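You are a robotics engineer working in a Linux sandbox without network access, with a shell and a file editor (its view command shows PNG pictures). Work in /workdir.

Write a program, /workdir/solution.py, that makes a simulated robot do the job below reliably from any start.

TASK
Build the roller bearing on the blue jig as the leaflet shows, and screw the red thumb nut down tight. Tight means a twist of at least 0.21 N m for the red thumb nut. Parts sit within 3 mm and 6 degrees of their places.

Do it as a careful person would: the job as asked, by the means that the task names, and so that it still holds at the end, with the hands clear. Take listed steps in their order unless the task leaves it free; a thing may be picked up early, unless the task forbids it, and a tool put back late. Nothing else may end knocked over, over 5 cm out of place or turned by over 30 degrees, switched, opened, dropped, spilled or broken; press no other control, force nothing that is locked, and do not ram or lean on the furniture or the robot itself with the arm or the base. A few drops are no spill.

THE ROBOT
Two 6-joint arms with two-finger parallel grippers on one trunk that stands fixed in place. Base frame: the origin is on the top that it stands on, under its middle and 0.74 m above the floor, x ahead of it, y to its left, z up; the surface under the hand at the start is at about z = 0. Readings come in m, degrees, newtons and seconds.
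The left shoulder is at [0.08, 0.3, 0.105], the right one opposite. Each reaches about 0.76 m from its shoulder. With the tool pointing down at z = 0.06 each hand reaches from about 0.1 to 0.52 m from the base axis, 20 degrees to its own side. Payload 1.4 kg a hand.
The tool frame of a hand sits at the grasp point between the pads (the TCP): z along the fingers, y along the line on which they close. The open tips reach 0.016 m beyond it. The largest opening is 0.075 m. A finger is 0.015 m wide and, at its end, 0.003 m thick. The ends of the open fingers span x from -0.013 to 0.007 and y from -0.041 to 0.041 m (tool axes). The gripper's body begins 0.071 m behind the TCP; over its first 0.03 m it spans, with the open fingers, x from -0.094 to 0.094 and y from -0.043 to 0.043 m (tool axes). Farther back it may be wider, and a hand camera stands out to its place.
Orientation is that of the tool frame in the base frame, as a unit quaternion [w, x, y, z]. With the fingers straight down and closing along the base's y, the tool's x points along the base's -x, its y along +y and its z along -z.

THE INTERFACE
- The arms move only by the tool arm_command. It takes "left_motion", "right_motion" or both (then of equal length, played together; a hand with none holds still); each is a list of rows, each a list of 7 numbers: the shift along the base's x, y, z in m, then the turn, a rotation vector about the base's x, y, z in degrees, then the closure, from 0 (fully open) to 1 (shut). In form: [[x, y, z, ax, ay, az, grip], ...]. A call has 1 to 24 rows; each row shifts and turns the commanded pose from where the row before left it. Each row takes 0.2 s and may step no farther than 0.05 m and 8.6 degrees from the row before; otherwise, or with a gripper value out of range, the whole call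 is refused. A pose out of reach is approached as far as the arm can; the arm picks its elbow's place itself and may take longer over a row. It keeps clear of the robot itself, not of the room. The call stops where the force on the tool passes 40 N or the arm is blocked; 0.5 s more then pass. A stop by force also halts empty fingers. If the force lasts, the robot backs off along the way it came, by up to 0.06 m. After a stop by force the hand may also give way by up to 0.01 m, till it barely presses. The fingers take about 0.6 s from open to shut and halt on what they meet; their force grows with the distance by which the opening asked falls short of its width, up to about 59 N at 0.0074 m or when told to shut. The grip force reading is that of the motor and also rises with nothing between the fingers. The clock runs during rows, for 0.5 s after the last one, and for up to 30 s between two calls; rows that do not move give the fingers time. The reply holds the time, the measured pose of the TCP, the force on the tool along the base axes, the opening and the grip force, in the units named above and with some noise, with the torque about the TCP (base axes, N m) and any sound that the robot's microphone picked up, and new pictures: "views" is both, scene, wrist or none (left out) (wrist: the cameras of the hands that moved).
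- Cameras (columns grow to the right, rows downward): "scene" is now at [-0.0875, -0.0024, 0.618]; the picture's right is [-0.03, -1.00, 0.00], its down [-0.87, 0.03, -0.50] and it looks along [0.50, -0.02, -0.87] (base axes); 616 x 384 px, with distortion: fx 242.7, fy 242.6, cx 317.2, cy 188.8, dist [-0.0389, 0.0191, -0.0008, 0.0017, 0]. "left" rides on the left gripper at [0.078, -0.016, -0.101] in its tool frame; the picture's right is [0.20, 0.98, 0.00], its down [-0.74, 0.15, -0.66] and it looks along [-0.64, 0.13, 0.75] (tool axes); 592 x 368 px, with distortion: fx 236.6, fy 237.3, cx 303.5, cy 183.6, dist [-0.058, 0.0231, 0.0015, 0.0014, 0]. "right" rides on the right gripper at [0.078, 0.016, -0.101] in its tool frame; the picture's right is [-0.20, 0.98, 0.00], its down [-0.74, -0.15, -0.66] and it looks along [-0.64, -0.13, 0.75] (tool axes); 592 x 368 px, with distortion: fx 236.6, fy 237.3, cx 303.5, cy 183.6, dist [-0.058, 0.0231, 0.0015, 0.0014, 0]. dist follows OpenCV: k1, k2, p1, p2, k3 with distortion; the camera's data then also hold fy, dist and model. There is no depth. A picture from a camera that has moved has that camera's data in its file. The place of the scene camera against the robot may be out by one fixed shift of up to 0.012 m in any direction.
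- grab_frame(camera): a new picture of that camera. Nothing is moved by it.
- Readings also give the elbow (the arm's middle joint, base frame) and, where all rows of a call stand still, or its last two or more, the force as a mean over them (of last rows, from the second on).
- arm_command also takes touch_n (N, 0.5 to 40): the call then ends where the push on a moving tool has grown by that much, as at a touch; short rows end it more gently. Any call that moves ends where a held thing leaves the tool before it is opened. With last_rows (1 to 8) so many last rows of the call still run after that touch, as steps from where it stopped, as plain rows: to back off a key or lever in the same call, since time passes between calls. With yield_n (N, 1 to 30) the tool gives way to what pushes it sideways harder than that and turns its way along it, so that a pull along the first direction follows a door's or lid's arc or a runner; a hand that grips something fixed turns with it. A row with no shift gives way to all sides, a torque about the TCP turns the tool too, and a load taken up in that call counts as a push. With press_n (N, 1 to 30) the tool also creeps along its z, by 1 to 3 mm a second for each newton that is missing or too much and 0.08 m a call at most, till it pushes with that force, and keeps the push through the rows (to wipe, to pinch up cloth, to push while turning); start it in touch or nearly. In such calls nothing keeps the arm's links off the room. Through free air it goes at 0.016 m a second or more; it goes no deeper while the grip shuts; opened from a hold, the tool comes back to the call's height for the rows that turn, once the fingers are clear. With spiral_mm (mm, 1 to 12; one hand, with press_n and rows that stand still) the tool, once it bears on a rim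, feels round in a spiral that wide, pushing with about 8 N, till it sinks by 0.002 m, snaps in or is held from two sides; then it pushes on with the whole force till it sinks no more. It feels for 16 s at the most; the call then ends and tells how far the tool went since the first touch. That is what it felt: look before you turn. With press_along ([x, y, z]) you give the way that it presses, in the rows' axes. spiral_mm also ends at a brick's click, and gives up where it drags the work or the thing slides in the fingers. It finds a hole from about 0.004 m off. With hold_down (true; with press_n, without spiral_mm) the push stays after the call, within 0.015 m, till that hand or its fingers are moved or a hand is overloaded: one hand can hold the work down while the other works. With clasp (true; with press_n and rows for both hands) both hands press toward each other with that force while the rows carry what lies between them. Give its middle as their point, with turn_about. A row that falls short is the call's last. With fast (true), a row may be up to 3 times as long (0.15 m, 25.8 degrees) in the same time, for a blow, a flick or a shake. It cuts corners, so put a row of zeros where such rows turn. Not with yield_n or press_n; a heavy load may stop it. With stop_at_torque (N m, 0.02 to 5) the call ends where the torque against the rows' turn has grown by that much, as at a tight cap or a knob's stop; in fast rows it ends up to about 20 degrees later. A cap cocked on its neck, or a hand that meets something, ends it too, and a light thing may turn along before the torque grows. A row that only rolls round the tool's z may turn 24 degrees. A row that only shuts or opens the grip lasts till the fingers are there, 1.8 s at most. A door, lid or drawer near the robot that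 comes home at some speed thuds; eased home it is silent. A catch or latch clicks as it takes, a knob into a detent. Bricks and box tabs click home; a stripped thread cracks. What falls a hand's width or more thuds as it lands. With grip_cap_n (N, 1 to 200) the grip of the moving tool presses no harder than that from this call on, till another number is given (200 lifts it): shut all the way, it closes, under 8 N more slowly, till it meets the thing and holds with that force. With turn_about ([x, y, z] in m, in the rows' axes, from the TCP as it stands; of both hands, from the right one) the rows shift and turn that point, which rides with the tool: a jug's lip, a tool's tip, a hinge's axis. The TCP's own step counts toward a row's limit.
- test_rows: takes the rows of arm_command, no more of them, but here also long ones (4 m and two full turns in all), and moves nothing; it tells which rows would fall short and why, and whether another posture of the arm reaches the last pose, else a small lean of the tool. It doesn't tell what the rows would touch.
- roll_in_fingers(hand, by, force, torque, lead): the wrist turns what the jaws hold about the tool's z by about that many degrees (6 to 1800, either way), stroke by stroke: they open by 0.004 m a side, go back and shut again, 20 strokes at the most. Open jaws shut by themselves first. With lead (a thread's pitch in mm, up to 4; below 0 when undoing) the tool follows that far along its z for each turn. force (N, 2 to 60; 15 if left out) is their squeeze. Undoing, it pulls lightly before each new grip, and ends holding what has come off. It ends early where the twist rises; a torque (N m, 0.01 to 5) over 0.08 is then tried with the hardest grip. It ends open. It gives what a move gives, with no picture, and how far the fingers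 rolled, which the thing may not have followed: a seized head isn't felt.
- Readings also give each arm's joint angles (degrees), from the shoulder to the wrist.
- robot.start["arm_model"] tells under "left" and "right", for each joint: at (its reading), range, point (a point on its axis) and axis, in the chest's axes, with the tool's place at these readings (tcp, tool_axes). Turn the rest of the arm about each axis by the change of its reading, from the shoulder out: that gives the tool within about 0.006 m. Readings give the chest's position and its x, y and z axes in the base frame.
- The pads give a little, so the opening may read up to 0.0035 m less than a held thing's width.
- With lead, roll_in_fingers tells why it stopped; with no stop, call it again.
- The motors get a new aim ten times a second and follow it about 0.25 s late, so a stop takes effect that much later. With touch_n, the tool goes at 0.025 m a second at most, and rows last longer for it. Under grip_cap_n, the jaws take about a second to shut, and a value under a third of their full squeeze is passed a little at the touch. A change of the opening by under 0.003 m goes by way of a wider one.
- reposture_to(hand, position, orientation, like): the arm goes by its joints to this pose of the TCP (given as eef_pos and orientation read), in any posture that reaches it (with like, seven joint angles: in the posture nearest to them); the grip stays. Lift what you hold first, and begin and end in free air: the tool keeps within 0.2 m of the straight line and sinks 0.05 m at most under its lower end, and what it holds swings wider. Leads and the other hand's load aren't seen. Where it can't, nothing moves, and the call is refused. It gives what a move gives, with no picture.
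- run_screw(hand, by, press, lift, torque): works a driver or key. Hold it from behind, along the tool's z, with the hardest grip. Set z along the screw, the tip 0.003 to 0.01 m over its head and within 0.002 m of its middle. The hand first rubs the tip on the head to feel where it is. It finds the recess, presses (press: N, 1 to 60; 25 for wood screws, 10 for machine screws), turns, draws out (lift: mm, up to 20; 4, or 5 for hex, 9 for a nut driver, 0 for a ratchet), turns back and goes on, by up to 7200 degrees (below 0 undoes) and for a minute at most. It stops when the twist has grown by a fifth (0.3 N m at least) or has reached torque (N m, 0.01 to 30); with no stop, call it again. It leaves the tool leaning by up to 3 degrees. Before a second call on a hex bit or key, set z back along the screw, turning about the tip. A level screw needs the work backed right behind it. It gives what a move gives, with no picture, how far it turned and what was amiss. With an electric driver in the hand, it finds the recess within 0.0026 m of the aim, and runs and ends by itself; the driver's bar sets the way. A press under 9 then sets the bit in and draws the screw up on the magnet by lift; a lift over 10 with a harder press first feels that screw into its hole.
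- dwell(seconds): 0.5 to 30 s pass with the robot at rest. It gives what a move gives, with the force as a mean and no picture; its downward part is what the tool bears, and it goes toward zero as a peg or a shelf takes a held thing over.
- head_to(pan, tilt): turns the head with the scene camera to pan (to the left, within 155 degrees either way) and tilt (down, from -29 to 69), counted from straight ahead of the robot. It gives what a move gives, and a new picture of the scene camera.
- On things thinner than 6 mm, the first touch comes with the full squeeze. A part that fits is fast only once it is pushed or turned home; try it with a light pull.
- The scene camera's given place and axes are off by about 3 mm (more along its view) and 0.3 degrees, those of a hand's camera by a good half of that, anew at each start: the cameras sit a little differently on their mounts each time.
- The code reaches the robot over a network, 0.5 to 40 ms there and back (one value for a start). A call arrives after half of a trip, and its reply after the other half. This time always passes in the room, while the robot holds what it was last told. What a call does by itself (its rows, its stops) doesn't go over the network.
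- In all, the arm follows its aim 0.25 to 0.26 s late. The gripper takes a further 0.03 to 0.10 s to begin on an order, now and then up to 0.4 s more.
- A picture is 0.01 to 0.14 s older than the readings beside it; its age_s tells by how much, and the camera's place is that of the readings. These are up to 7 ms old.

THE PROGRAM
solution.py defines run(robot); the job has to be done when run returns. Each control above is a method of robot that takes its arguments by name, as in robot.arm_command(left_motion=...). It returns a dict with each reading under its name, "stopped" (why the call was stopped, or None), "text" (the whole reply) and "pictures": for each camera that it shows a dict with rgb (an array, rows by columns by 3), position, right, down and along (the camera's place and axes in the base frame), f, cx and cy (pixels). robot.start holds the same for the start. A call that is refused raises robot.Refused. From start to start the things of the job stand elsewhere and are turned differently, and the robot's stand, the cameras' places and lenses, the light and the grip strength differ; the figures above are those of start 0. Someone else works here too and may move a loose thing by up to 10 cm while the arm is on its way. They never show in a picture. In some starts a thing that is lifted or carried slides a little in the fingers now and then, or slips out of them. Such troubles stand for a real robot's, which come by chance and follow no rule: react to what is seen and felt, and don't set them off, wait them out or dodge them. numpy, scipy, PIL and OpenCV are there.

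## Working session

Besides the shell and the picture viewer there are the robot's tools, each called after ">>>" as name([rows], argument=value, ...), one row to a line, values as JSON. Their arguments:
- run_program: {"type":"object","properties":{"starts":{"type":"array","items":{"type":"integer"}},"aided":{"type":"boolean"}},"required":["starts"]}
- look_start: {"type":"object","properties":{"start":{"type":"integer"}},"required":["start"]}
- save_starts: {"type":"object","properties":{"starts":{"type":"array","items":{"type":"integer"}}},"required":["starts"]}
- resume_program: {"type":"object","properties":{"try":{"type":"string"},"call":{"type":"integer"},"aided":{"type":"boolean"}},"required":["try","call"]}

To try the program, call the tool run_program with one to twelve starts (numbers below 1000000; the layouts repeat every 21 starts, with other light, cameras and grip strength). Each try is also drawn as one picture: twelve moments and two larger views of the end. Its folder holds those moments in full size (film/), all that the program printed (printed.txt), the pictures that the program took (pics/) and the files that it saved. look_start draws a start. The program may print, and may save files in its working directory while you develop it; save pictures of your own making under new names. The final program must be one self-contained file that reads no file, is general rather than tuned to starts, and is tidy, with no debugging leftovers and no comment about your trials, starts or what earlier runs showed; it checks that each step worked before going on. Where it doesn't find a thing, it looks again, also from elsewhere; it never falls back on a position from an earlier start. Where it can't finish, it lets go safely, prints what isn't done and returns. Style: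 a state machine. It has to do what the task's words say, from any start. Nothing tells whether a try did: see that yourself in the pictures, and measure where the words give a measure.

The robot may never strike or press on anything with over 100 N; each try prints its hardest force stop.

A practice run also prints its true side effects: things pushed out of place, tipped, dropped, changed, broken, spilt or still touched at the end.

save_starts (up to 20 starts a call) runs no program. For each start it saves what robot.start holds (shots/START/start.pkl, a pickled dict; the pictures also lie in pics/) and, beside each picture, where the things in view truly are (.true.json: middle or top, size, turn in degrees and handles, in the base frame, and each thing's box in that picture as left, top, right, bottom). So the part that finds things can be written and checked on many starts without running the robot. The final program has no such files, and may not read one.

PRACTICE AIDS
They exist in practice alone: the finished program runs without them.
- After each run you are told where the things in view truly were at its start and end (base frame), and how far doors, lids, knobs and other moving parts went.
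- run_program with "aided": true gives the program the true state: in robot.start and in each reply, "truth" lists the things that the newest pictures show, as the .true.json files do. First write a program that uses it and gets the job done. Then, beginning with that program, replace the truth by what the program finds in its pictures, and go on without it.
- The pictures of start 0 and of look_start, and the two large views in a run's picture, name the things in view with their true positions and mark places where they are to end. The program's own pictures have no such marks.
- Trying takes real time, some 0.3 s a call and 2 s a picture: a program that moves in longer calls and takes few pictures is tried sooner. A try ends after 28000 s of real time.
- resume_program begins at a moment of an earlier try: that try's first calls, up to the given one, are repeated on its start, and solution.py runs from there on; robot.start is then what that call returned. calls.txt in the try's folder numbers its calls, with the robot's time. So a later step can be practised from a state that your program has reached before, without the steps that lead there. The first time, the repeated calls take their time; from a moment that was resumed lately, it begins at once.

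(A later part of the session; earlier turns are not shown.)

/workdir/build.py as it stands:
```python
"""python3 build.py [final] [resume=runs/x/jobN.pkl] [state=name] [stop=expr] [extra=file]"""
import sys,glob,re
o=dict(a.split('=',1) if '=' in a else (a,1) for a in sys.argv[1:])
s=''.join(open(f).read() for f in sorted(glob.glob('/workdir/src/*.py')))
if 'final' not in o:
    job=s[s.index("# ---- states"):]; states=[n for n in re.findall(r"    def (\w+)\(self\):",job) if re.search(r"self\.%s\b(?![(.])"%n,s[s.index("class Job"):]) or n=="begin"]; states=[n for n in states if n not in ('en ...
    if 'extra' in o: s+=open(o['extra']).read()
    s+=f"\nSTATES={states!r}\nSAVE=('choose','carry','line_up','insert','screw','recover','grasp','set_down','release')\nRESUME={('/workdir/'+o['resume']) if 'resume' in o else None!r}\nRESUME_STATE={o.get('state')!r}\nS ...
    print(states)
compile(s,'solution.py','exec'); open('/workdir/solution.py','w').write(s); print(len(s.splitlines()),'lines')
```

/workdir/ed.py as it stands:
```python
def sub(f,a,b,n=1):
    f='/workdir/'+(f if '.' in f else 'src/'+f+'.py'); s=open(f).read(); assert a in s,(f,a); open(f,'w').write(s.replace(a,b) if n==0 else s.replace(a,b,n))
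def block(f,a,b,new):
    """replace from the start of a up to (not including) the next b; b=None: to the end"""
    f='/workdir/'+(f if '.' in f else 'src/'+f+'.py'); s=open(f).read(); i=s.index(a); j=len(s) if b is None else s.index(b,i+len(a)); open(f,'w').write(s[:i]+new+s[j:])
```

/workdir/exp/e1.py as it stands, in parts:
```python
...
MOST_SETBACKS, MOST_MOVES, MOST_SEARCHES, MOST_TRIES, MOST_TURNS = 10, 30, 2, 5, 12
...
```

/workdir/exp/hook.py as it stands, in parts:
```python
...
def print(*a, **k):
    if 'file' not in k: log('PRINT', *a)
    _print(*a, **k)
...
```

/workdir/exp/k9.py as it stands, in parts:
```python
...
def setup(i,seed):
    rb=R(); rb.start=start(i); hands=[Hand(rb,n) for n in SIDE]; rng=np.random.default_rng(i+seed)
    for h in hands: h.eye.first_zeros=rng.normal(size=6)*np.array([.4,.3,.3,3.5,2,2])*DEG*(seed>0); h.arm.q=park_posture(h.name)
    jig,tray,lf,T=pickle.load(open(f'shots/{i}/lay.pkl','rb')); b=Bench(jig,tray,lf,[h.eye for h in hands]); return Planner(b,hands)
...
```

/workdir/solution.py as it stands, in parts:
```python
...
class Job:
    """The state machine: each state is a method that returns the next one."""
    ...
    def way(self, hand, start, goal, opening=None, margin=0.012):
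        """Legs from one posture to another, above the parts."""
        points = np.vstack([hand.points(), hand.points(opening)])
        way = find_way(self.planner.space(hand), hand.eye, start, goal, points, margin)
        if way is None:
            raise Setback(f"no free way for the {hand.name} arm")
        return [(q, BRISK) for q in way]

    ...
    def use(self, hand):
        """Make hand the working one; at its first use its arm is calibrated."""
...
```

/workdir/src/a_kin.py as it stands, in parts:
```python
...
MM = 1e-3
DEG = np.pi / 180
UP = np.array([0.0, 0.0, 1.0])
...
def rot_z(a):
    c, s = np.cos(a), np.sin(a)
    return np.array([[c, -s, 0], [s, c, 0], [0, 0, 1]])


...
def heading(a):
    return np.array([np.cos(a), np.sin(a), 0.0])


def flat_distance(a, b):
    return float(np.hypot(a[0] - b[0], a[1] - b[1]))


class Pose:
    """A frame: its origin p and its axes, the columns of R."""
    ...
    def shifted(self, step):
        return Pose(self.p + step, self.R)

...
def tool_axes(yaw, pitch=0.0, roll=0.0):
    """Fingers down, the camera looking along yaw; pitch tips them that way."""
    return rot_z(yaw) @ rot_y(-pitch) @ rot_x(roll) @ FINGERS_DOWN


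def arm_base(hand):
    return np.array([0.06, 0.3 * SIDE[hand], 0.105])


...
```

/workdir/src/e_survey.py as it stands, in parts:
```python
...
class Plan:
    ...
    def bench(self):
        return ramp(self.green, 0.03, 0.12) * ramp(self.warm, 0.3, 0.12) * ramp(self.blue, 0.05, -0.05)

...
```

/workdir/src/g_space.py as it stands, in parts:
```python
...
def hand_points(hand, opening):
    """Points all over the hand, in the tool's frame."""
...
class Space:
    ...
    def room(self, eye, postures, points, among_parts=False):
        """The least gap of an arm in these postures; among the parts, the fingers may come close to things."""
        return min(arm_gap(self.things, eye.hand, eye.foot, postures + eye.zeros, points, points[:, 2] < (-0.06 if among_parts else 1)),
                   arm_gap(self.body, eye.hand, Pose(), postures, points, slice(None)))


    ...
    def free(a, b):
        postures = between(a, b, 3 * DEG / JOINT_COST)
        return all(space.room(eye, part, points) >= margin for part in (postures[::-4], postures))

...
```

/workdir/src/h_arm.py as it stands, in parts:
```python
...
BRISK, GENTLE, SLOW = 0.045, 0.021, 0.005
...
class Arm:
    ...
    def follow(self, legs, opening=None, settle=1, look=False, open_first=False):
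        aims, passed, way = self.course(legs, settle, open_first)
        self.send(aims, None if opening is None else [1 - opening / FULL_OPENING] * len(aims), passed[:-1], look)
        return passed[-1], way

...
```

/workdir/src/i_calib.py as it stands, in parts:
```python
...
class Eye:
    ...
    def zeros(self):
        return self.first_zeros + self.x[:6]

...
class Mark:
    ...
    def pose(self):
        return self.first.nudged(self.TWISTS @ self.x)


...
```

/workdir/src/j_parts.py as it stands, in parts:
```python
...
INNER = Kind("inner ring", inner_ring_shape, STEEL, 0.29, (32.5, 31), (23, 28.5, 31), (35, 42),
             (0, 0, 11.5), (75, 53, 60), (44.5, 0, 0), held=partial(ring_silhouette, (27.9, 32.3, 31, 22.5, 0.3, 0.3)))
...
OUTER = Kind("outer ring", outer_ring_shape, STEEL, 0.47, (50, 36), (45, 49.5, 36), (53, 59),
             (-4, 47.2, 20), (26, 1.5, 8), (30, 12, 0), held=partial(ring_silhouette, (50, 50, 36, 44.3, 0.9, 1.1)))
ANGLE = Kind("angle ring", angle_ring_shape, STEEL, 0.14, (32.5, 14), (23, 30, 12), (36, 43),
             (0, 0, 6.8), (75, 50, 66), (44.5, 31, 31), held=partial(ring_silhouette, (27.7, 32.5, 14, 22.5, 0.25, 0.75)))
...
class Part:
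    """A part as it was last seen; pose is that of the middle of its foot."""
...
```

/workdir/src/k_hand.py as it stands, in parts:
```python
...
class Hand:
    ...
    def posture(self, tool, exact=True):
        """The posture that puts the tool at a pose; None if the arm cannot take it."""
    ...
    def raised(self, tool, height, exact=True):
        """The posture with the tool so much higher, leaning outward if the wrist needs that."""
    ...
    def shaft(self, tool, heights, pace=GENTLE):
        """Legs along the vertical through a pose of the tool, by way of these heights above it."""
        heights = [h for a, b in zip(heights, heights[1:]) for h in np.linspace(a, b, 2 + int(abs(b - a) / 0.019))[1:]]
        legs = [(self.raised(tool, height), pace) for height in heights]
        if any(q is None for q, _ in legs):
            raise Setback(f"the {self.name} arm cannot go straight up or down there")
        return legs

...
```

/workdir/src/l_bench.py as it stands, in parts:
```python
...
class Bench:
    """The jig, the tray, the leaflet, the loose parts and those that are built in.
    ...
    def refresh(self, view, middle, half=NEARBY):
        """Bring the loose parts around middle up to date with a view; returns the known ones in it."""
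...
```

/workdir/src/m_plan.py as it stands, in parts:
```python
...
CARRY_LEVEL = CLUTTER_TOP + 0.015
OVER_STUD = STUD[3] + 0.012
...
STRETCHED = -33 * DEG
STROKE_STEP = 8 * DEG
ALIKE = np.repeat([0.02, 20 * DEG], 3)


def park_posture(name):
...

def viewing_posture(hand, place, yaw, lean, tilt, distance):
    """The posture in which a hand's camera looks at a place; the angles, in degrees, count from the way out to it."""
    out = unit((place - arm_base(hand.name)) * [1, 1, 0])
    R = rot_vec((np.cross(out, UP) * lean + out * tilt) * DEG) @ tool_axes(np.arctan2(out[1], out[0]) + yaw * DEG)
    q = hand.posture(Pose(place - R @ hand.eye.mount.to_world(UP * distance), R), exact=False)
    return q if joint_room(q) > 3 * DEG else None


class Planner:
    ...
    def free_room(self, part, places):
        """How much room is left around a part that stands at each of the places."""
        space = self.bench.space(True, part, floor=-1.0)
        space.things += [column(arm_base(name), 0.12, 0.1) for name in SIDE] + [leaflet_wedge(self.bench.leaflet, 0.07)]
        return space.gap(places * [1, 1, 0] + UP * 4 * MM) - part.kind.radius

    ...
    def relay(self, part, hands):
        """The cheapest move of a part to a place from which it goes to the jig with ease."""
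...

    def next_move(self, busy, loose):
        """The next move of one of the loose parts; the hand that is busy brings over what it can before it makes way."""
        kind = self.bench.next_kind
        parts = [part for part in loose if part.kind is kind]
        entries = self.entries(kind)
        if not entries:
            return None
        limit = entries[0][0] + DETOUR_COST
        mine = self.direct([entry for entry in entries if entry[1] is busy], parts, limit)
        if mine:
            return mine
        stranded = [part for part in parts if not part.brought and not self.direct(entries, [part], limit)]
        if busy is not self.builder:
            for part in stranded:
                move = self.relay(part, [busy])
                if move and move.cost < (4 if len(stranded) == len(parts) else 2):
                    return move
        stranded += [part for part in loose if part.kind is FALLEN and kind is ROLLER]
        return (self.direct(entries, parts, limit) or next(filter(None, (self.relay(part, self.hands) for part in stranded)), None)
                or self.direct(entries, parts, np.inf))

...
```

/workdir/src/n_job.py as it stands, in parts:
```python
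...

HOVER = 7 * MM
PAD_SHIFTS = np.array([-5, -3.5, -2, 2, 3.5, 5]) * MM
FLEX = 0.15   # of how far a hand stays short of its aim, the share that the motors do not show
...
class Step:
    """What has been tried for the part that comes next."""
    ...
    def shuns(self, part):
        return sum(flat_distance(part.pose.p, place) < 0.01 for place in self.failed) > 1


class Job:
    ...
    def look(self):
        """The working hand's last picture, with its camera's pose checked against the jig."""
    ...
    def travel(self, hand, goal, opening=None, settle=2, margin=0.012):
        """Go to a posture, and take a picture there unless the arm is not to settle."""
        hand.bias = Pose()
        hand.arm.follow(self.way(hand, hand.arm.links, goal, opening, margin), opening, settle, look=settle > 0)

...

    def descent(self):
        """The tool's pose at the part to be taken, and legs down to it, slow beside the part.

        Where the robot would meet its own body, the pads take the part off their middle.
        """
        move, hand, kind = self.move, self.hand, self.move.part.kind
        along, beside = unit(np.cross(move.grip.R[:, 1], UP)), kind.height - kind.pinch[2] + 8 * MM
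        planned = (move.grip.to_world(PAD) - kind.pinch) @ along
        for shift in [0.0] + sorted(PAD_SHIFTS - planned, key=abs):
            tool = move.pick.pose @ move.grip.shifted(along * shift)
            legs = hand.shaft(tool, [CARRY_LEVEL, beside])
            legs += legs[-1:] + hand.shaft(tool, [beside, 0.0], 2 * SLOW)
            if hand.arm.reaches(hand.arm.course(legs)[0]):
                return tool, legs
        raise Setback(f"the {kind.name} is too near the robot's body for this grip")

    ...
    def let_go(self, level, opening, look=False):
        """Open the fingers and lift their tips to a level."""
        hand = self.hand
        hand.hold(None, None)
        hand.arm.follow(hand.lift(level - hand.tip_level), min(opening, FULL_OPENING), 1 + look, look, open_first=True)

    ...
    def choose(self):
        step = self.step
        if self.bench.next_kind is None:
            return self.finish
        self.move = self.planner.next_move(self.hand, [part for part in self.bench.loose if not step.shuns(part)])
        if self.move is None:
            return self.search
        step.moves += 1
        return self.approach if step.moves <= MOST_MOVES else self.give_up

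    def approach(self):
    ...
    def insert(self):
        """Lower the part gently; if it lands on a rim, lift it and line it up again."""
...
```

View /workdir/v/a.png

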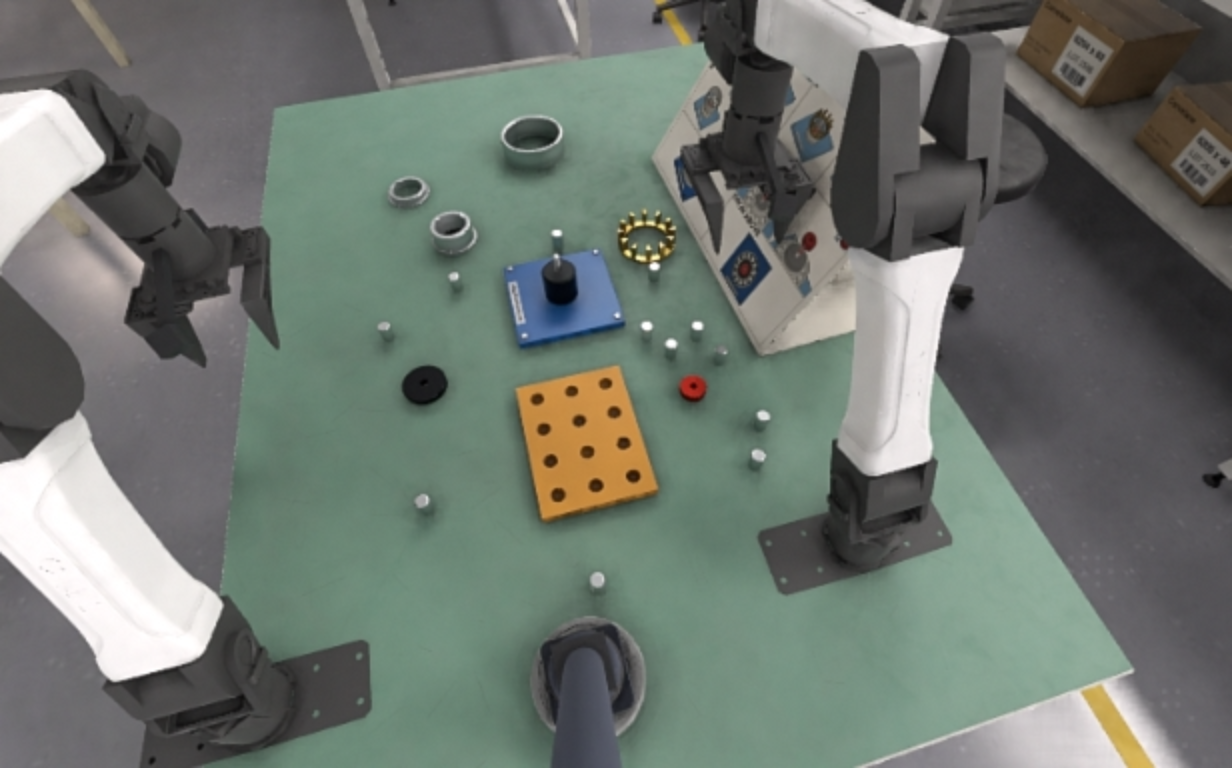

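```bash
cd /workdir && cp -r src bak/src_g && cat > exp/e54.py <<'E'
from ed import *
sub('m_plan','''ALIKE = np.repeat([0.02, 20 * DEG], 3)
''','''ALIKE = np.repeat([0.02, 20 * DEG], 3)
HOOK = np.array([-5, 4.7, 2.5]) * MM   # where the back of a shut finger bears on a ring that it draws
''')
sub('m_plan','''def viewing_posture(''','''def hook_pose(hand, rim, back, side):
    """The steepest pose of the shut fingers that reach over a ring's rim to draw it back; None if it is too far."""
    for pitch in np.arange(20, 66, 2) * DEG:
        R = tool_axes(np.arctan2(-back[1], -back[0]), pitch) @ rot_z(side * np.pi / 2)
        tool = Pose(rim - R @ (HOOK * [1, -np.sign(R[2, 1]), 1]), R)
        postures = [hand.posture(tool.shifted(UP * height), exact=False) for height in (0.0, 0.03)]
        if all(q is not None and q[2] > 1.9 * STRETCHED for q in postures):
            return tool
    return None


def viewing_posture(''')
sub('m_plan','''    def next_move(self, busy, loose):''','''    def drawing(self, hand, part):
        """The tool's poses by which a hand draws a far ring toward its shoulder, as far as the way is free."""
        space, points, kind = self.space(hand, True, part), hand_points(hand.name, 0.0), part.kind
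        toward, runs = arm_base(hand.name) - part.pose.p, [[]]
        for turn, side in product((0, 15, -15, 30, -30) if kind.tube[0] > 0.02 else (), (1, -1)):
            back, tools = heading(np.arctan2(toward[1], toward[0]) + turn * DEG), []
            for place in part.pose.p + np.outer(np.arange(0, np.linalg.norm(toward) - 0.58, 0.015), back):
                tool = hook_pose(hand, place + back * kind.tube[0] + UP * kind.height, back, side)
                if (tool is None or self.free_room(part, place) < 5 * MM
                        or space.room(hand.eye, [hand.posture(tool.shifted(UP * 0.01), exact=False)], points) < 0.01):
                    break
                tools.append(tool)
            runs.append(tools)
        return max(runs, key=len) if max(map(len, runs)) > 2 else None

    def next_move(self, busy, loose):''')
sub('n_job','''        if self.move is None:
            return self.search
        step.moves += 1
        return self.approach if step.moves <= MOST_MOVES else self.give_up
''','''        if self.move is None and not self.far_ring():
            return self.search
        step.moves += 1
        return self.give_up if step.moves > MOST_MOVES else self.approach if self.move else self.draw_near

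    def draw_near(self):
        """Hook the shut fingertips into a ring that is too far to be taken, and draw it nearer."""
        hand, part, tools = self.far_ring()
        self.travel(self.use(hand), hand.raised(tools[0], CARRY_LEVEL), 0.0)
        tools = part in self.bench.refresh(self.look(), part.pose.p) and self.planner.drawing(hand, part)
        if not tools:
            self.step.failed.append(part.pose.p)
            return self.choose
        legs = hand.shaft(tools[0], [0.03, -HOOK_PRESS], 2 * SLOW)
        legs += [leg for tool in tools for leg in hand.shaft(tool, [0.0, -HOOK_PRESS], 2 * SLOW)]
        hand.arm.follow(legs)
        self.let_go(OVER_STUD, 0.0, look=True)
        self.bench.refresh(self.look(), part.pose.p, 0.25)
        return self.choose
''')
sub('n_job','''    def descent(self):''','''    def far_ring(self):
        """(hand, part, poses of the tool) for drawing the next part nearer; None if it cannot be drawn."""
        parts = [part for part in self.bench.loose if part.kind is self.bench.next_kind and not self.step.shuns(part)]
        ways = [(hand, part, self.planner.drawing(hand, part)) for part in parts for hand in self.hands]
        return min((way for way in ways if way[2]), key=lambda way: len(way[2]), default=None)

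    def descent(self):''')
sub('n_job','HOVER = 7 * MM\n','HOVER, HOOK_PRESS = 7 * MM, 8 * MM\n')
E
python3 -c "exec(open('exp/e54.py').read())"; cat > exp/q7.py <<'E'
import sys; sys.path.insert(0,'/workdir/exp')
from k9 import *
for seed in (0,100,200,300):
    pl=setup(8,seed)
    for kind,xy in ((OUTER,(0.802,-0.09)),(ANGLE,(0.748,0.12)),(INNER,(0.626,0.06))):
        p=Part(kind,Pose([*xy,0])); pl.bench.loose=[p]; t=time.process_time(); m=pl.relay(p,pl.hands)
        print(seed,kind.name,'relay',m and (m.hand.name,round(np.arcsin(m.grip.R[0,2])/DEG)),'%.0fs'%(time.process_time()-t))
        for h in pl.hands:
            t=time.process_time(); T=pl.drawing(h,p)
            if T: print('    ',h.name,np.round(h.eye.zeros[3:5]/DEG),len(T),[round(np.arccos(-x.R[2,2])/DEG) for x in T],np.round(h.posture(T[0])/DEG),np.round(h.posture(T[-1])/DEG),h.raised(T[0],CARRY_LEVEL) is not None,'%.0fs'%(time.process_time()-t))
E
python3 -c "exec(open('exp/q7.py').read())"
```

```text
0 outer ring relay None 1s
     right [0. 0.] 14 [58, 54, 50, 46, 42, 38, 34, 32, 28, 24, 22, 20, 20, 20] [ 17.  71. -52.  14. -14.  99.] [ 20.  45. -25.  51.  -7. 108.] True 1s
0 angle ring relay None 1s
     left [0. 0.] 10 [46, 42, 38, 36, 32, 28, 26, 22, 20, 20] [-19.  69. -53.  28.   3.  87.] [-19.  51. -32.  50.   2.  86.] True 1s
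0 inner ring relay ('left', 50) 1s
     left [0. 0.] 3 [24, 22, 20] [-27.  60. -50.  56.   2.  86.] [-27.  54. -40.  56.   1.  86.] True 0s
     right [0. 0.] 7 [52, 50, 46, 42, 40, 36, 34] [ 21.  69. -53.  30.  31.  62.] [ 18.  60. -47.  51.  23.  51.] True 1s
100 outer ring relay None 1s
     right [ 9. -1.] 14 [48, 44, 40, 36, 34, 30, 26, 24, 20, 20, 20, 20, 20, 20] [ 18.  64. -48.  18. -11.  99.] [ 22.  35. -11.  38.  -6. 108.] True 1s
100 angle ring relay None 0s
     left [-4.  1.] 10 [50, 46, 42, 38, 34, 30, 28, 24, 20, 20] [-18.  70. -50.  24.   0.  86.] [-18.  55. -38.  56.  -0.  85.] True 1s
     right [ 9. -1.] 16 [64, 60, 54, 50, 46, 42, 38, 36, 32, 28, 26, 22, 20, 20, 20, 20] [ 33.  78. -59.  -2.  13. -98.] [  29.   43.  -19.   38.    7. -109.] True 0s
100 inner ring relay ('left', 50) 1s
     left [-4.  1.] 3 [26, 24, 20] [-26.  60. -48.  56.  -0.  86.] [-27.  57. -45.  62.  -1.  86.] True 0s
     right [ 9. -1.] 7 [42, 38, 36, 32, 30, 26, 24] [ 24.  62. -49.  32.  25.  57.] [ 21.  56. -45.  52.  16.  49.] True 0s
200 outer ring relay None 1s
     right [-2.  4.] 14 [62, 58, 52, 48, 46, 42, 38, 34, 32, 28, 24, 22, 20, 20] [ 18.  74. -55.  12. -19.  97.] [ 21.  49. -32.  57. -11. 109.] True 0s
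200 angle ring relay None 0s
     left [ 3. -1.] 10 [46, 42, 38, 34, 30, 28, 24, 20, 20, 20] [-19.  66. -47.  23.   5.  88.] [-20.  49. -28.  47.   3.  86.] True 1s
200 inner ring relay ('left', 40) 0s
     left [ 3. -1.] 3 [24, 20, 20] [-28.  58. -46.  53.   3.  86.] [-28.  52. -37.  53.   3.  86.] True 0s
     right [-2.  4.] 7 [56, 54, 50, 46, 44, 40, 38] [ 21.  71. -54.  27.  29.  64.] [ 18.  61. -46.  48.  22.  52.] True 0s
300 outer ring relay None 1s
     right [3. 0.] 14 [54, 50, 46, 42, 38, 36, 32, 28, 26, 22, 20, 20, 20, 20] [ 17.  69. -52.  17. -14. 100.] [ 21.  41. -20.  46.  -7. 109.] True 1s
300 angle ring relay None 0s
     left [ 0. -0.] 10 [46, 42, 38, 36, 32, 28, 26, 22, 20, 20] [-19.  69. -53.  28.   3.  86.] [-19.  51. -31.  50.   1.  85.] True 1s
300 inner ring relay ('left', 50) 1s
     left [ 0. -0.] 3 [24, 22, 20] [-27.  59. -49.  56.   2.  85.] [-27.  54. -40.  56.   1.  85.] True 0s
     right [3. 0.] 7 [48, 46, 42, 40, 36, 34, 30] [ 22.  67. -53.  32.  28.  60.] [ 19.  59. -48.  53.  20.  51.] True 0s
```

```bash
cd /workdir && cat > exp/e55.py <<'E'
from ed import *
sub('m_plan','for height in (0.0, 0.03)]','for height in (0.0, 0.015)]')
block('n_job','        parts = [part for part in self.bench.loose if part.kind is self.bench.next_kind','    def descent','''        for part in self.bench.loose:
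            if part.kind is self.bench.next_kind and not self.step.shuns(part):
                for hand in sorted(self.hands, key=lambda hand: flat_distance(arm_base(hand.name), part.pose.p)):
                    tools = self.planner.drawing(hand, part)
                    if tools:
                        return hand, part, tools
        return None

''')
E
python3 -c "exec(open('exp/e55.py').read())"; cat > exp/x_far.py <<'E'

_sv, _sd = Job.survey, Job.set_down
def _survey(self):
    r = _sv(self)
    while len(self.bench.built) < 14: self.bench.built.append(Part(self.bench.next_kind, Pose((0, 0, -0.5))))
    return r
def _set_down(self):
    r = _sd(self); self.bench.built.append(Part(self.bench.next_kind, Pose((0, 0, -0.5)))); self.step = Step(); return r
Job.survey, Job.set_down, Job.carry = _survey, _set_down, _set_down
Bench.watch_built = lambda *a: None
E
python3 build.py extra=exp/x_far.py stop="job.bench and len(job.bench.built)>15 or _S['calls']>90"
```

```text
['begin', 'survey', 'search', 'choose', 'draw_near', 'approach', 'grasp', 'set_down', 'carry', 'line_up', 'insert', 'screw', 'regrip', 'release', 'inspect', 'press', 'recover', 'finish', 'give_up']
2651 lines
```

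>>> run_program(starts=[8,113], aided=true)

```text
start 8: the program ran to its end; ended at 272 s after 67 calls; force stops 0; side effects: rb outer on the floor; picture: runs/038_start8/film.png
truly, at the start (base frame, m): bearing roller middle [0.573, -0.084, 0.013], turned -121.0 degrees; bearing roller middle [0.359, -0.223, 0.013], turned 51.0 degrees; bearing roller middle [0.528, 0.066, 0.013], turned 119.0 degrees; bearing roller middle [0.084, -0.027, 0.013], turned -139.0 degrees; bearing roller middle [0.213, 0.132, 0.013], turned -180.0 degrees; bearing roller middle [0.465, 0.163, 0.013], turned 42.0 degrees; bearing roller middle [0.315, -0.24, 0.013], turned 45.0 degrees; bearing roller middle [0.34, -0.183, 0.013], turned 155.0 degrees; bearing roller middle [0.375, -0.161, 0.013], turned 174.0 degrees; bearing roller middle [0.168, -0.229, 0.013], turned -65.0 degrees; bearing roller middle [0.214, -0.253, 0.013], turned 102.0 degrees; bearing roller middle [0.472, -0.2, 0.013], turned 52.0 degrees; ribbed inner ring middle [0.626, 0.06, 0.016], turned -59.0 degrees; brass cage middle [0.543, -0.209, 0.013], turned 93.0 degrees; wide outer ring middle [0.802, -0.09, 0.018], turned -46.0 degrees; thin angle ring middle [0.748, 0.12, 0.007], turned 81.0 degrees
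truly, at the end (base frame, m): bearing roller middle [0.573, -0.084, 0.013], turned -121.0 degrees; bearing roller middle [0.359, -0.223, 0.013], turned 51.0 degrees; bearing roller middle [0.528, 0.066, 0.013], turned 119.0 degrees; bearing roller middle [0.084, -0.027, 0.013], turned -139.0 degrees; bearing roller middle [0.213, 0.132, 0.013], turned -180.0 degrees; bearing roller middle [0.465, 0.163, 0.013], turned 42.0 degrees; bearing roller middle [0.315, -0.24, 0.013], turned 45.0 degrees; bearing roller middle [0.34, -0.183, 0.013], turned 155.0 degrees; bearing roller middle [0.375, -0.161, 0.013], turned 174.0 degrees; bearing roller middle [0.168, -0.229, 0.013], turned -65.0 degrees; bearing roller middle [0.214, -0.253, 0.013], turned 102.0 degrees; bearing roller middle [0.472, -0.2, 0.013], turned 52.0 degrees; ribbed inner ring middle [0.626, 0.06, 0.016], turned -59.0 degrees; brass cage middle [0.543, -0.209, 0.013], turned 93.0 degrees; thin angle ring middle [0.152, 0.086, 0.007], turned 70.0 degrees; clamp disc middle [0.375, 0.122, 0.005], turned -61.0 degrees
calls 67 built 16

start 113: the program ran to its end; ended at 353 s after 87 calls; force stops 1, the hardest at 40 N; side effects: rb outer on the floor; picture: runs/038_start113/film.png
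truly, at the start (base frame, m): bearing roller middle [0.573, -0.084, 0.013], turned -121.0 degrees; bearing roller middle [0.359, -0.223, 0.013], turned 51.0 degrees; bearing roller middle [0.528, 0.066, 0.013], turned 119.0 degrees; bearing roller middle [0.084, -0.027, 0.013], turned -139.0 degrees; bearing roller middle [0.213, 0.132, 0.013], turned -180.0 degrees; bearing roller middle [0.465, 0.163, 0.013], turned 42.0 degrees; bearing roller middle [0.315, -0.24, 0.013], turned 45.0 degrees; bearing roller middle [0.34, -0.183, 0.013], turned 155.0 degrees; bearing roller middle [0.375, -0.161, 0.013], turned 174.0 degrees; bearing roller middle [0.168, -0.229, 0.013], turned -65.0 degrees; bearing roller middle [0.214, -0.253, 0.013], turned 102.0 degrees; bearing roller middle [0.472, -0.2, 0.013], turned 52.0 degrees; ribbed inner ring middle [0.626, 0.06, 0.016], turned -59.0 degrees; brass cage middle [0.543, -0.209, 0.013], turned 93.0 degrees; wide outer ring middle [0.802, -0.09, 0.018], turned -46.0 degrees; thin angle ring middle [0.748, 0.12, 0.007], turned 81.0 degrees
truly, at the end (base frame, m): bearing roller middle [0.573, -0.084, 0.013], turned -121.0 degrees; bearing roller middle [0.359, -0.223, 0.013], turned 51.0 degrees; bearing roller middle [0.528, 0.066, 0.013], turned 119.0 degrees; bearing roller middle [0.084, -0.027, 0.013], turned -139.0 degrees; bearing roller middle [0.213, 0.132, 0.013], turned -180.0 degrees; bearing roller middle [0.465, 0.163, 0.013], turned 42.0 degrees; bearing roller middle [0.315, -0.24, 0.013], turned 45.0 degrees; bearing roller middle [0.34, -0.183, 0.013], turned 155.0 degrees; bearing roller middle [0.375, -0.161, 0.013], turned 174.0 degrees; bearing roller middle [0.168, -0.229, 0.013], turned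 -65.0 degrees; bearing roller middle [0.214, -0.253, 0.013], turned 102.0 degrees; bearing roller middle [0.472, -0.2, 0.013], turned 52.0 degrees; ribbed inner ring middle [0.626, 0.06, 0.016], turned -59.0 degrees; brass cage middle [0.543, -0.209, 0.013], turned 93.0 degrees; thin angle ring middle [0.15, 0.084, 0.007], turned 75.0 degrees; clamp disc middle [0.375, 0.122, 0.005], turned -61.0 degrees
Setback: the right arm stopped: stopped in row 11 (right hand): the force on the tool passed its limit at 40 N (the readings are from after the stop); the commanded pose is now the measured one
Setback: the right arm stopped: stopped in row 11 (right hand): the held thing left the tool; the commanded pose is now the measured one
Setback: the left arm stopped: left hand out of reach, approached as far as the arm can
calls 87 built 16
```

```bash
cd /workdir; for r in 8 113; do grep -v "fit \|look bias\|built\|swung\|trim miss" runs/038_start$r/trace.txt | awk -F'[][]' '$2+0>=12' | cut -c1-170 | grep -v "left 3 \|right 3 " | head -$([ $r = 8 ] && echo 95 || echo 0); done
```

```text
[ 12   44.7]     arm_command right 13 p [ 144.6 -109.   110.9] w 74.9 F [0.4, 0.0, 0.2] T 0.0 5.1s
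[ 12   44.7]       miss [-0.21  0.28 -0.1  -0.21  0.09 -0.44] mm [ 1.13  0.87 -0.76]
[ 13   47.7]     arm_command right 12 p [126.1 -96.1  98.3] w 74.9 F [-1.2, -0.8, -0.3] T 0.01 4.1s
[ 13   47.7]       miss [-0.03  0.47 -0.32  0.16 -0.19 -0.25] mm [ 0.96  0.06 -0.19]
[ 14   51.0]     arm_command right 13 p [399.4 -16.4 134.4] w 74.9 F [-0.3, -0.1, -0.5] T 0.01 4.0s
[ 14   51.0]       miss [ 0.02  0.24  0.21 -0.16 -0.04 -0.13] mm [-0.2  -0.07 -2.78]
[ 15   53.9]     arm_command right 11 p [153.   45.5  93.4] w 74.9 F [0.1, -1.5, -0.9] T -0.01 4.0s
[ 15   53.9]       miss [ 0.06 -0.09  0.18  0.24  0.16  0.05] mm [-1.29 -1.48 -0.19]
[ 15   53.9] == choose 14 [('ang', 749, 121), ('out', 800, -90), ('inn', 624, 60), ('cla', 374, 123), ('cag', 544, -210), ('thu', 278, -192), ('rol', 338, -182), ('rol', 
[ 15   53.9]    move None cpu 3.3
[ 15   53.9] == draw_near 14
[ 16   81.2]     arm_command right 21 p [ 759.1 -102.    92.1] w 0.0 F [1.2, -0.1, -0.4] T -0.03 19.9s
[ 16   81.2]       miss [-0.41  1.36 -1.45  1.27 -0.37  0.2 ] mm [ 1.71 -6.06 -9.74]
[ 17   88.5]     arm_command right 24 p [ 711.6 -107.4   54.6] w 0.0 F [6.0, 2.0, 1.2] T -0.01 8.4s
[ 18   93.5]     arm_command right 22 p [ 587.2 -139.8   26.3] w 0.0 F [3.2, 0.5, 1.0] T 0.0 5.6s
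[ 18   93.5]       miss [ 0.13  0.69 -0.05  0.28 -0.16  0.06] mm [-1.93  0.35 -6.57]
[ 19   96.2]     arm_command right 11 p [ 588.  -139.8  108.2] w 0.0 F [-3.0, -0.4, -1.4] T -0.01 4.1s
[ 19   96.2]       miss [ 0.11  0.45 -0.49  0.17 -0.02 -0.06] mm [ 0.41  1.04 -1.71]
[ 19   96.2] == choose 14
[ 19   96.2]    move None cpu 1.7
[ 19   96.2] == draw_near 14
[ 20  102.7]     arm_command right 9 p [758.9 -92.4  94.4] w 0.0 F [2.8, 0.4, 0.2] T -0.04 5.9s
[ 20  102.7]       miss [-0.13  1.2  -0.93  0.61 -0.27  0.14] mm [ 1.13 -2.29 -9.5 ]
[ 20  102.7] == choose 14
[ 20  102.7]    move None cpu 2.9
[ 20  102.7] == draw_near 14
[ 21  109.9]     arm_command right 4 p [756.9 -91.9  94.3] w 0.0 F [-3.1, -1.3, -0.7] T -0.02 6.3s
[ 21  109.9]       miss [-0.22  0.18  1.05 -0.4  -0.25  0.05] mm [ 0.14 -3.58 -9.18]
[ 21  109.9] == choose 14
[ 21  109.9]    move None cpu 1.4
[ 21  109.9] == search 14
[ 21  109.9] == survey 14
[ 22  119.0]     arm_command right 24 p [ 317.1 -601.4  345.2] w 74.6 F [0.0, -1.3, 0.1] T 0.01 7.5s
[ 23  121.5]     arm_command right 10 p [   9.7 -574.8  149.9] w 74.6 F [-0.2, -0.8, -0.1] T -0.04 2.8s
[ 23  121.5]       miss [-0.06 -0.41  0.38 -0.37 -0.29  0.86] mm [-0.4   0.27  0.23]
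[ 24  123.1]     head_to {'pan': 0, 'tilt': 62}
[ 25  124.6]     head_to {'pan': 45, 'tilt': 62}
[ 26  126.7]     head_to {'pan': -45, 'tilt': 62}
[ 26  126.7] == choose 14 [('ang', 748, 121), ('out', 760, -99), ('cla', 375, 123), ('thu', 279, -192)]
[ 26  126.7]    move None cpu 2.4
[ 26  126.7] == draw_near 14
[ 27  144.0]     arm_command right 24 p [ 643.7 -322.5  349. ] w 0.0 F [-4.1, 0.5, -3.5] T 0.01 12.0s
[ 28  147.1]     arm_command right 13 p [717.  -84.9  96.8] w 0.0 F [-1.9, -1.2, 0.1] T -0.01 4.7s
[ 28  147.1]       miss [ 0.35  1.98 -3.25  1.91  0.    0.16] mm [-0.69  4.12 -4.87]
[ 29  153.7]     arm_command right 24 p [666.9 -93.4  49.6] w 0.0 F [-3.0, -2.3, 0.0] T -0.02 7.6s
[ 30  157.2]     arm_command right 15 p [592.4 -94.3  51.3] w 0.0 F [1.8, -0.2, 2.2] T 0.02 6.3s
[ 30  157.2]       miss [-0.55 -0.41 -1.09 -3.36 -0.63  0.69] mm [20.25 -0.83 16.87]
[ 31  160.0]     arm_command right 10 p [593.6 -95.8 110.9] w 0.0 F [-1.2, -0.9, 0.1] T 0.0 4.2s
[ 31  160.0]       miss [-0.01  0.25 -0.4   0.43 -0.14  0.1 ] mm [-0.03 -0.55 -0.72]
[ 31  160.0] == choose 14
[ 31  160.0]    move ('right', 'outer ring', array([ 642.22, -101.03,    0.  ]), 'pitch 40', 'cost 1.27', 'q', array([ 19.81,  49.88, -42.57,  44.55,  15.65, -20.9 ]), 'd
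[ 31  160.0] == approach 14
[ 32  167.8]     arm_command right 20 p [602.2 -73.3  88.3] w 25.8 F [0.2, -0.7, -0.5] T -0.04 7.8s
[ 32  167.8]       miss [-0.17  0.46 -0.59  0.69 -0.28  0.46] mm [ 0.02 -2.33 -2.23]
[ 32  167.8] == grasp 14
[ 33  171.1]     arm_command right 12 p [601.7 -72.6  35.6] w 25.8 F [-0.8, -0.6, 0.0] T 0.0 2.7s
[ 33  171.1]       miss [-0.04  0.42 -0.15  0.1   0.03 -0.04] mm [-0.05 -0.44 -3.4 ]
[ 42  181.1]     arm_command right 1 p [602.5 -73.   37.7] w 6.2 F [-2.5, -1.5, -0.2] T -0.05 2.6s
[ 42  181.1]       held True [ 14.49 -49.05  34.14] [-36.62  -0.09 -44.07] vs plan [-0.31 -1.93 -1.12]
[ 42  181.1] == set_down 14
[ 43  190.8]     arm_command right 24 p [ 402.6 -503.   386.7] w 6.2 F [-0.9, -0.8, -2.1] T 0.05 13.5s
[ 44  194.5]     arm_command right 16 p [ 173.9 -521.4   94.6] w 6.2 F [-0.8, -0.3, -4.1] T 0.01 8.2s
[ 44  194.5]       miss [-0.07  0.42 -0.08 -0.25 -0.39  0.38] mm [-0.31 -1.55 -0.46]
[ 45  196.8]     arm_command right 8 p [ 175.  -523.8   41.6] w 6.2 F [-1.0, -0.6, -3.7] T -0.02 3.2s
[ 45  196.8]       miss [ 0.01 -0.21 -0.23 -0.4  -0.25  0.03] mm [ 1.06 -2.69  3.27]
[ 46  198.9]     arm_command right 7 p [ 176.6 -524.4   93.4] w 18.4 F [-0.1, -0.4, -1.5] T -0.03 ('heard', 'thud, thud') 3.1s
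[ 46  198.9]       miss [-0.02  0.49  0.44 -0.71 -0.48  0.43] mm [-0.59 -1.16 -3.16]
[ 46  198.9] == choose 15
[ 46  198.9]    move None cpu 1.3
[ 46  198.9] == draw_near 15
[ 47  204.2]     arm_command right 6 p [   9.5 -581.3  148. ] w 74.9 F [-0.2, 2.1, -0.9] T -0.02 4.1s
[ 47  204.2]       miss [ 0.45 -0.14  0.6  -1.92 -1.12  1.  ] mm [-1.24 -5.65 -1.95]
[ 48  210.0]     arm_command left 24 p [161.3 -59.5 134. ] w 75.1 F [0.6, -1.6, 0.8] T -0.02 6.2s
[ 49  211.3]     arm_command left 4 p [161.7 -60.9 134.5] w 75.1 F [0.5, -1.4, 0.8] T -0.02 2.8s
[ 49  211.3]       miss [-0.09  0.32 -0.2   0.38 -0.06  0.14] mm [-0.95  0.24 -1.35]
[ 50  214.0]     arm_command left 10 p [ 393.2 -105.6  130.8] w 75.1 F [-0.9, 0.1, -0.1] T 0.0 4.0s
[ 50  214.0]       miss [-0.01 -0.02  0.8  -0.23  0.1  -0.18] mm [-1.1   1.26 -4.41]
[ 51  217.5]     arm_command left 14 p [118.7 -53.3  92.7] w 75.1 F [0.3, -2.0, 0.0] T 0.01 5.3s
[ 51  217.5]       miss [-0.01  0.25  0.21 -0.17 -0.2  -0.05] mm [-0.68  0.05 -2.36]
[ 52  222.0]     arm_command left 19 p [467.8  46.1 113.7] w 75.1 F [0.1, -1.2, 0.3] T 0.0 5.7s
[ 52  222.0]       miss [ 0.01 -0.1   0.13  0.34  0.12 -0.15] mm [-1.19  1.6  -0.52]
[ 53  224.4]     arm_command left 9 p [285.   56.7 113.2] w 75.1 F [0.4, -0.7, 0.6] T 0.0 3.8s
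[ 53  224.4]       miss [ 0.26  0.05  0.15 -0.04 -0.22  0.04] mm [ 0.4   1.03 -1.36]
[ 54  226.8]     arm_command left 9 p [350.9  35.7  89.7] w 75.1 F [-1.1, 1.0, -0.3] T 0.0 4.9s
[ 54  226.8]       miss [ 0.04 -0.08  0.63 -0.25  0.13 -0.17] mm [-0.79  1.71 -2.22]
[ 55  235.3]     arm_command left 13 p [730.2 131.4  68. ] w 0.0 F [0.5, -0.3, -0.1] T 0.0 8.5s
[ 55  235.3]       miss [ 0.1  -0.21  1.77 -0.48 -0.17  0.34] mm [-1.76  1.41 -9.08]
[ 56  242.1]     arm_command left 24 p [682.9 139.1  24.7] w 0.0 F [2.6, 0.1, 0.2] T -0.01 7.9s
[ 57  245.5]     arm_command left 14 p [611.8 158.5  24.1] w 0.0 F [3.3, 0.2, 2.1] T -0.06 5.4s
[ 57  245.5]       miss [ 0.13 -0.54 -0.75 -1.72  0.07  0.29] mm [10.78 -2.23 12.16]
[ 58  248.2]     arm_command left 11 p [612.1 159.6 109.4] w 0.0 F [-2.1, 0.7, -0.9] T 0.0 4.9s
[ 58  248.2]       miss [-0.    0.51 -0.65  0.18  0.07  0.09] mm [ 1.07 -0.21 -1.25]
[ 58  248.2] == choose 15
[ 58  248.2]    move ('left', 'angle ring', array([631.39, 153.58,   0.  ]), 'pitch 40', 'cost 1.43', 'q', array([-14.71,  47.09, -34.05,  37.77,   0.42,   0.61]), 'direc
[ 58  248.2] == approach 15
```

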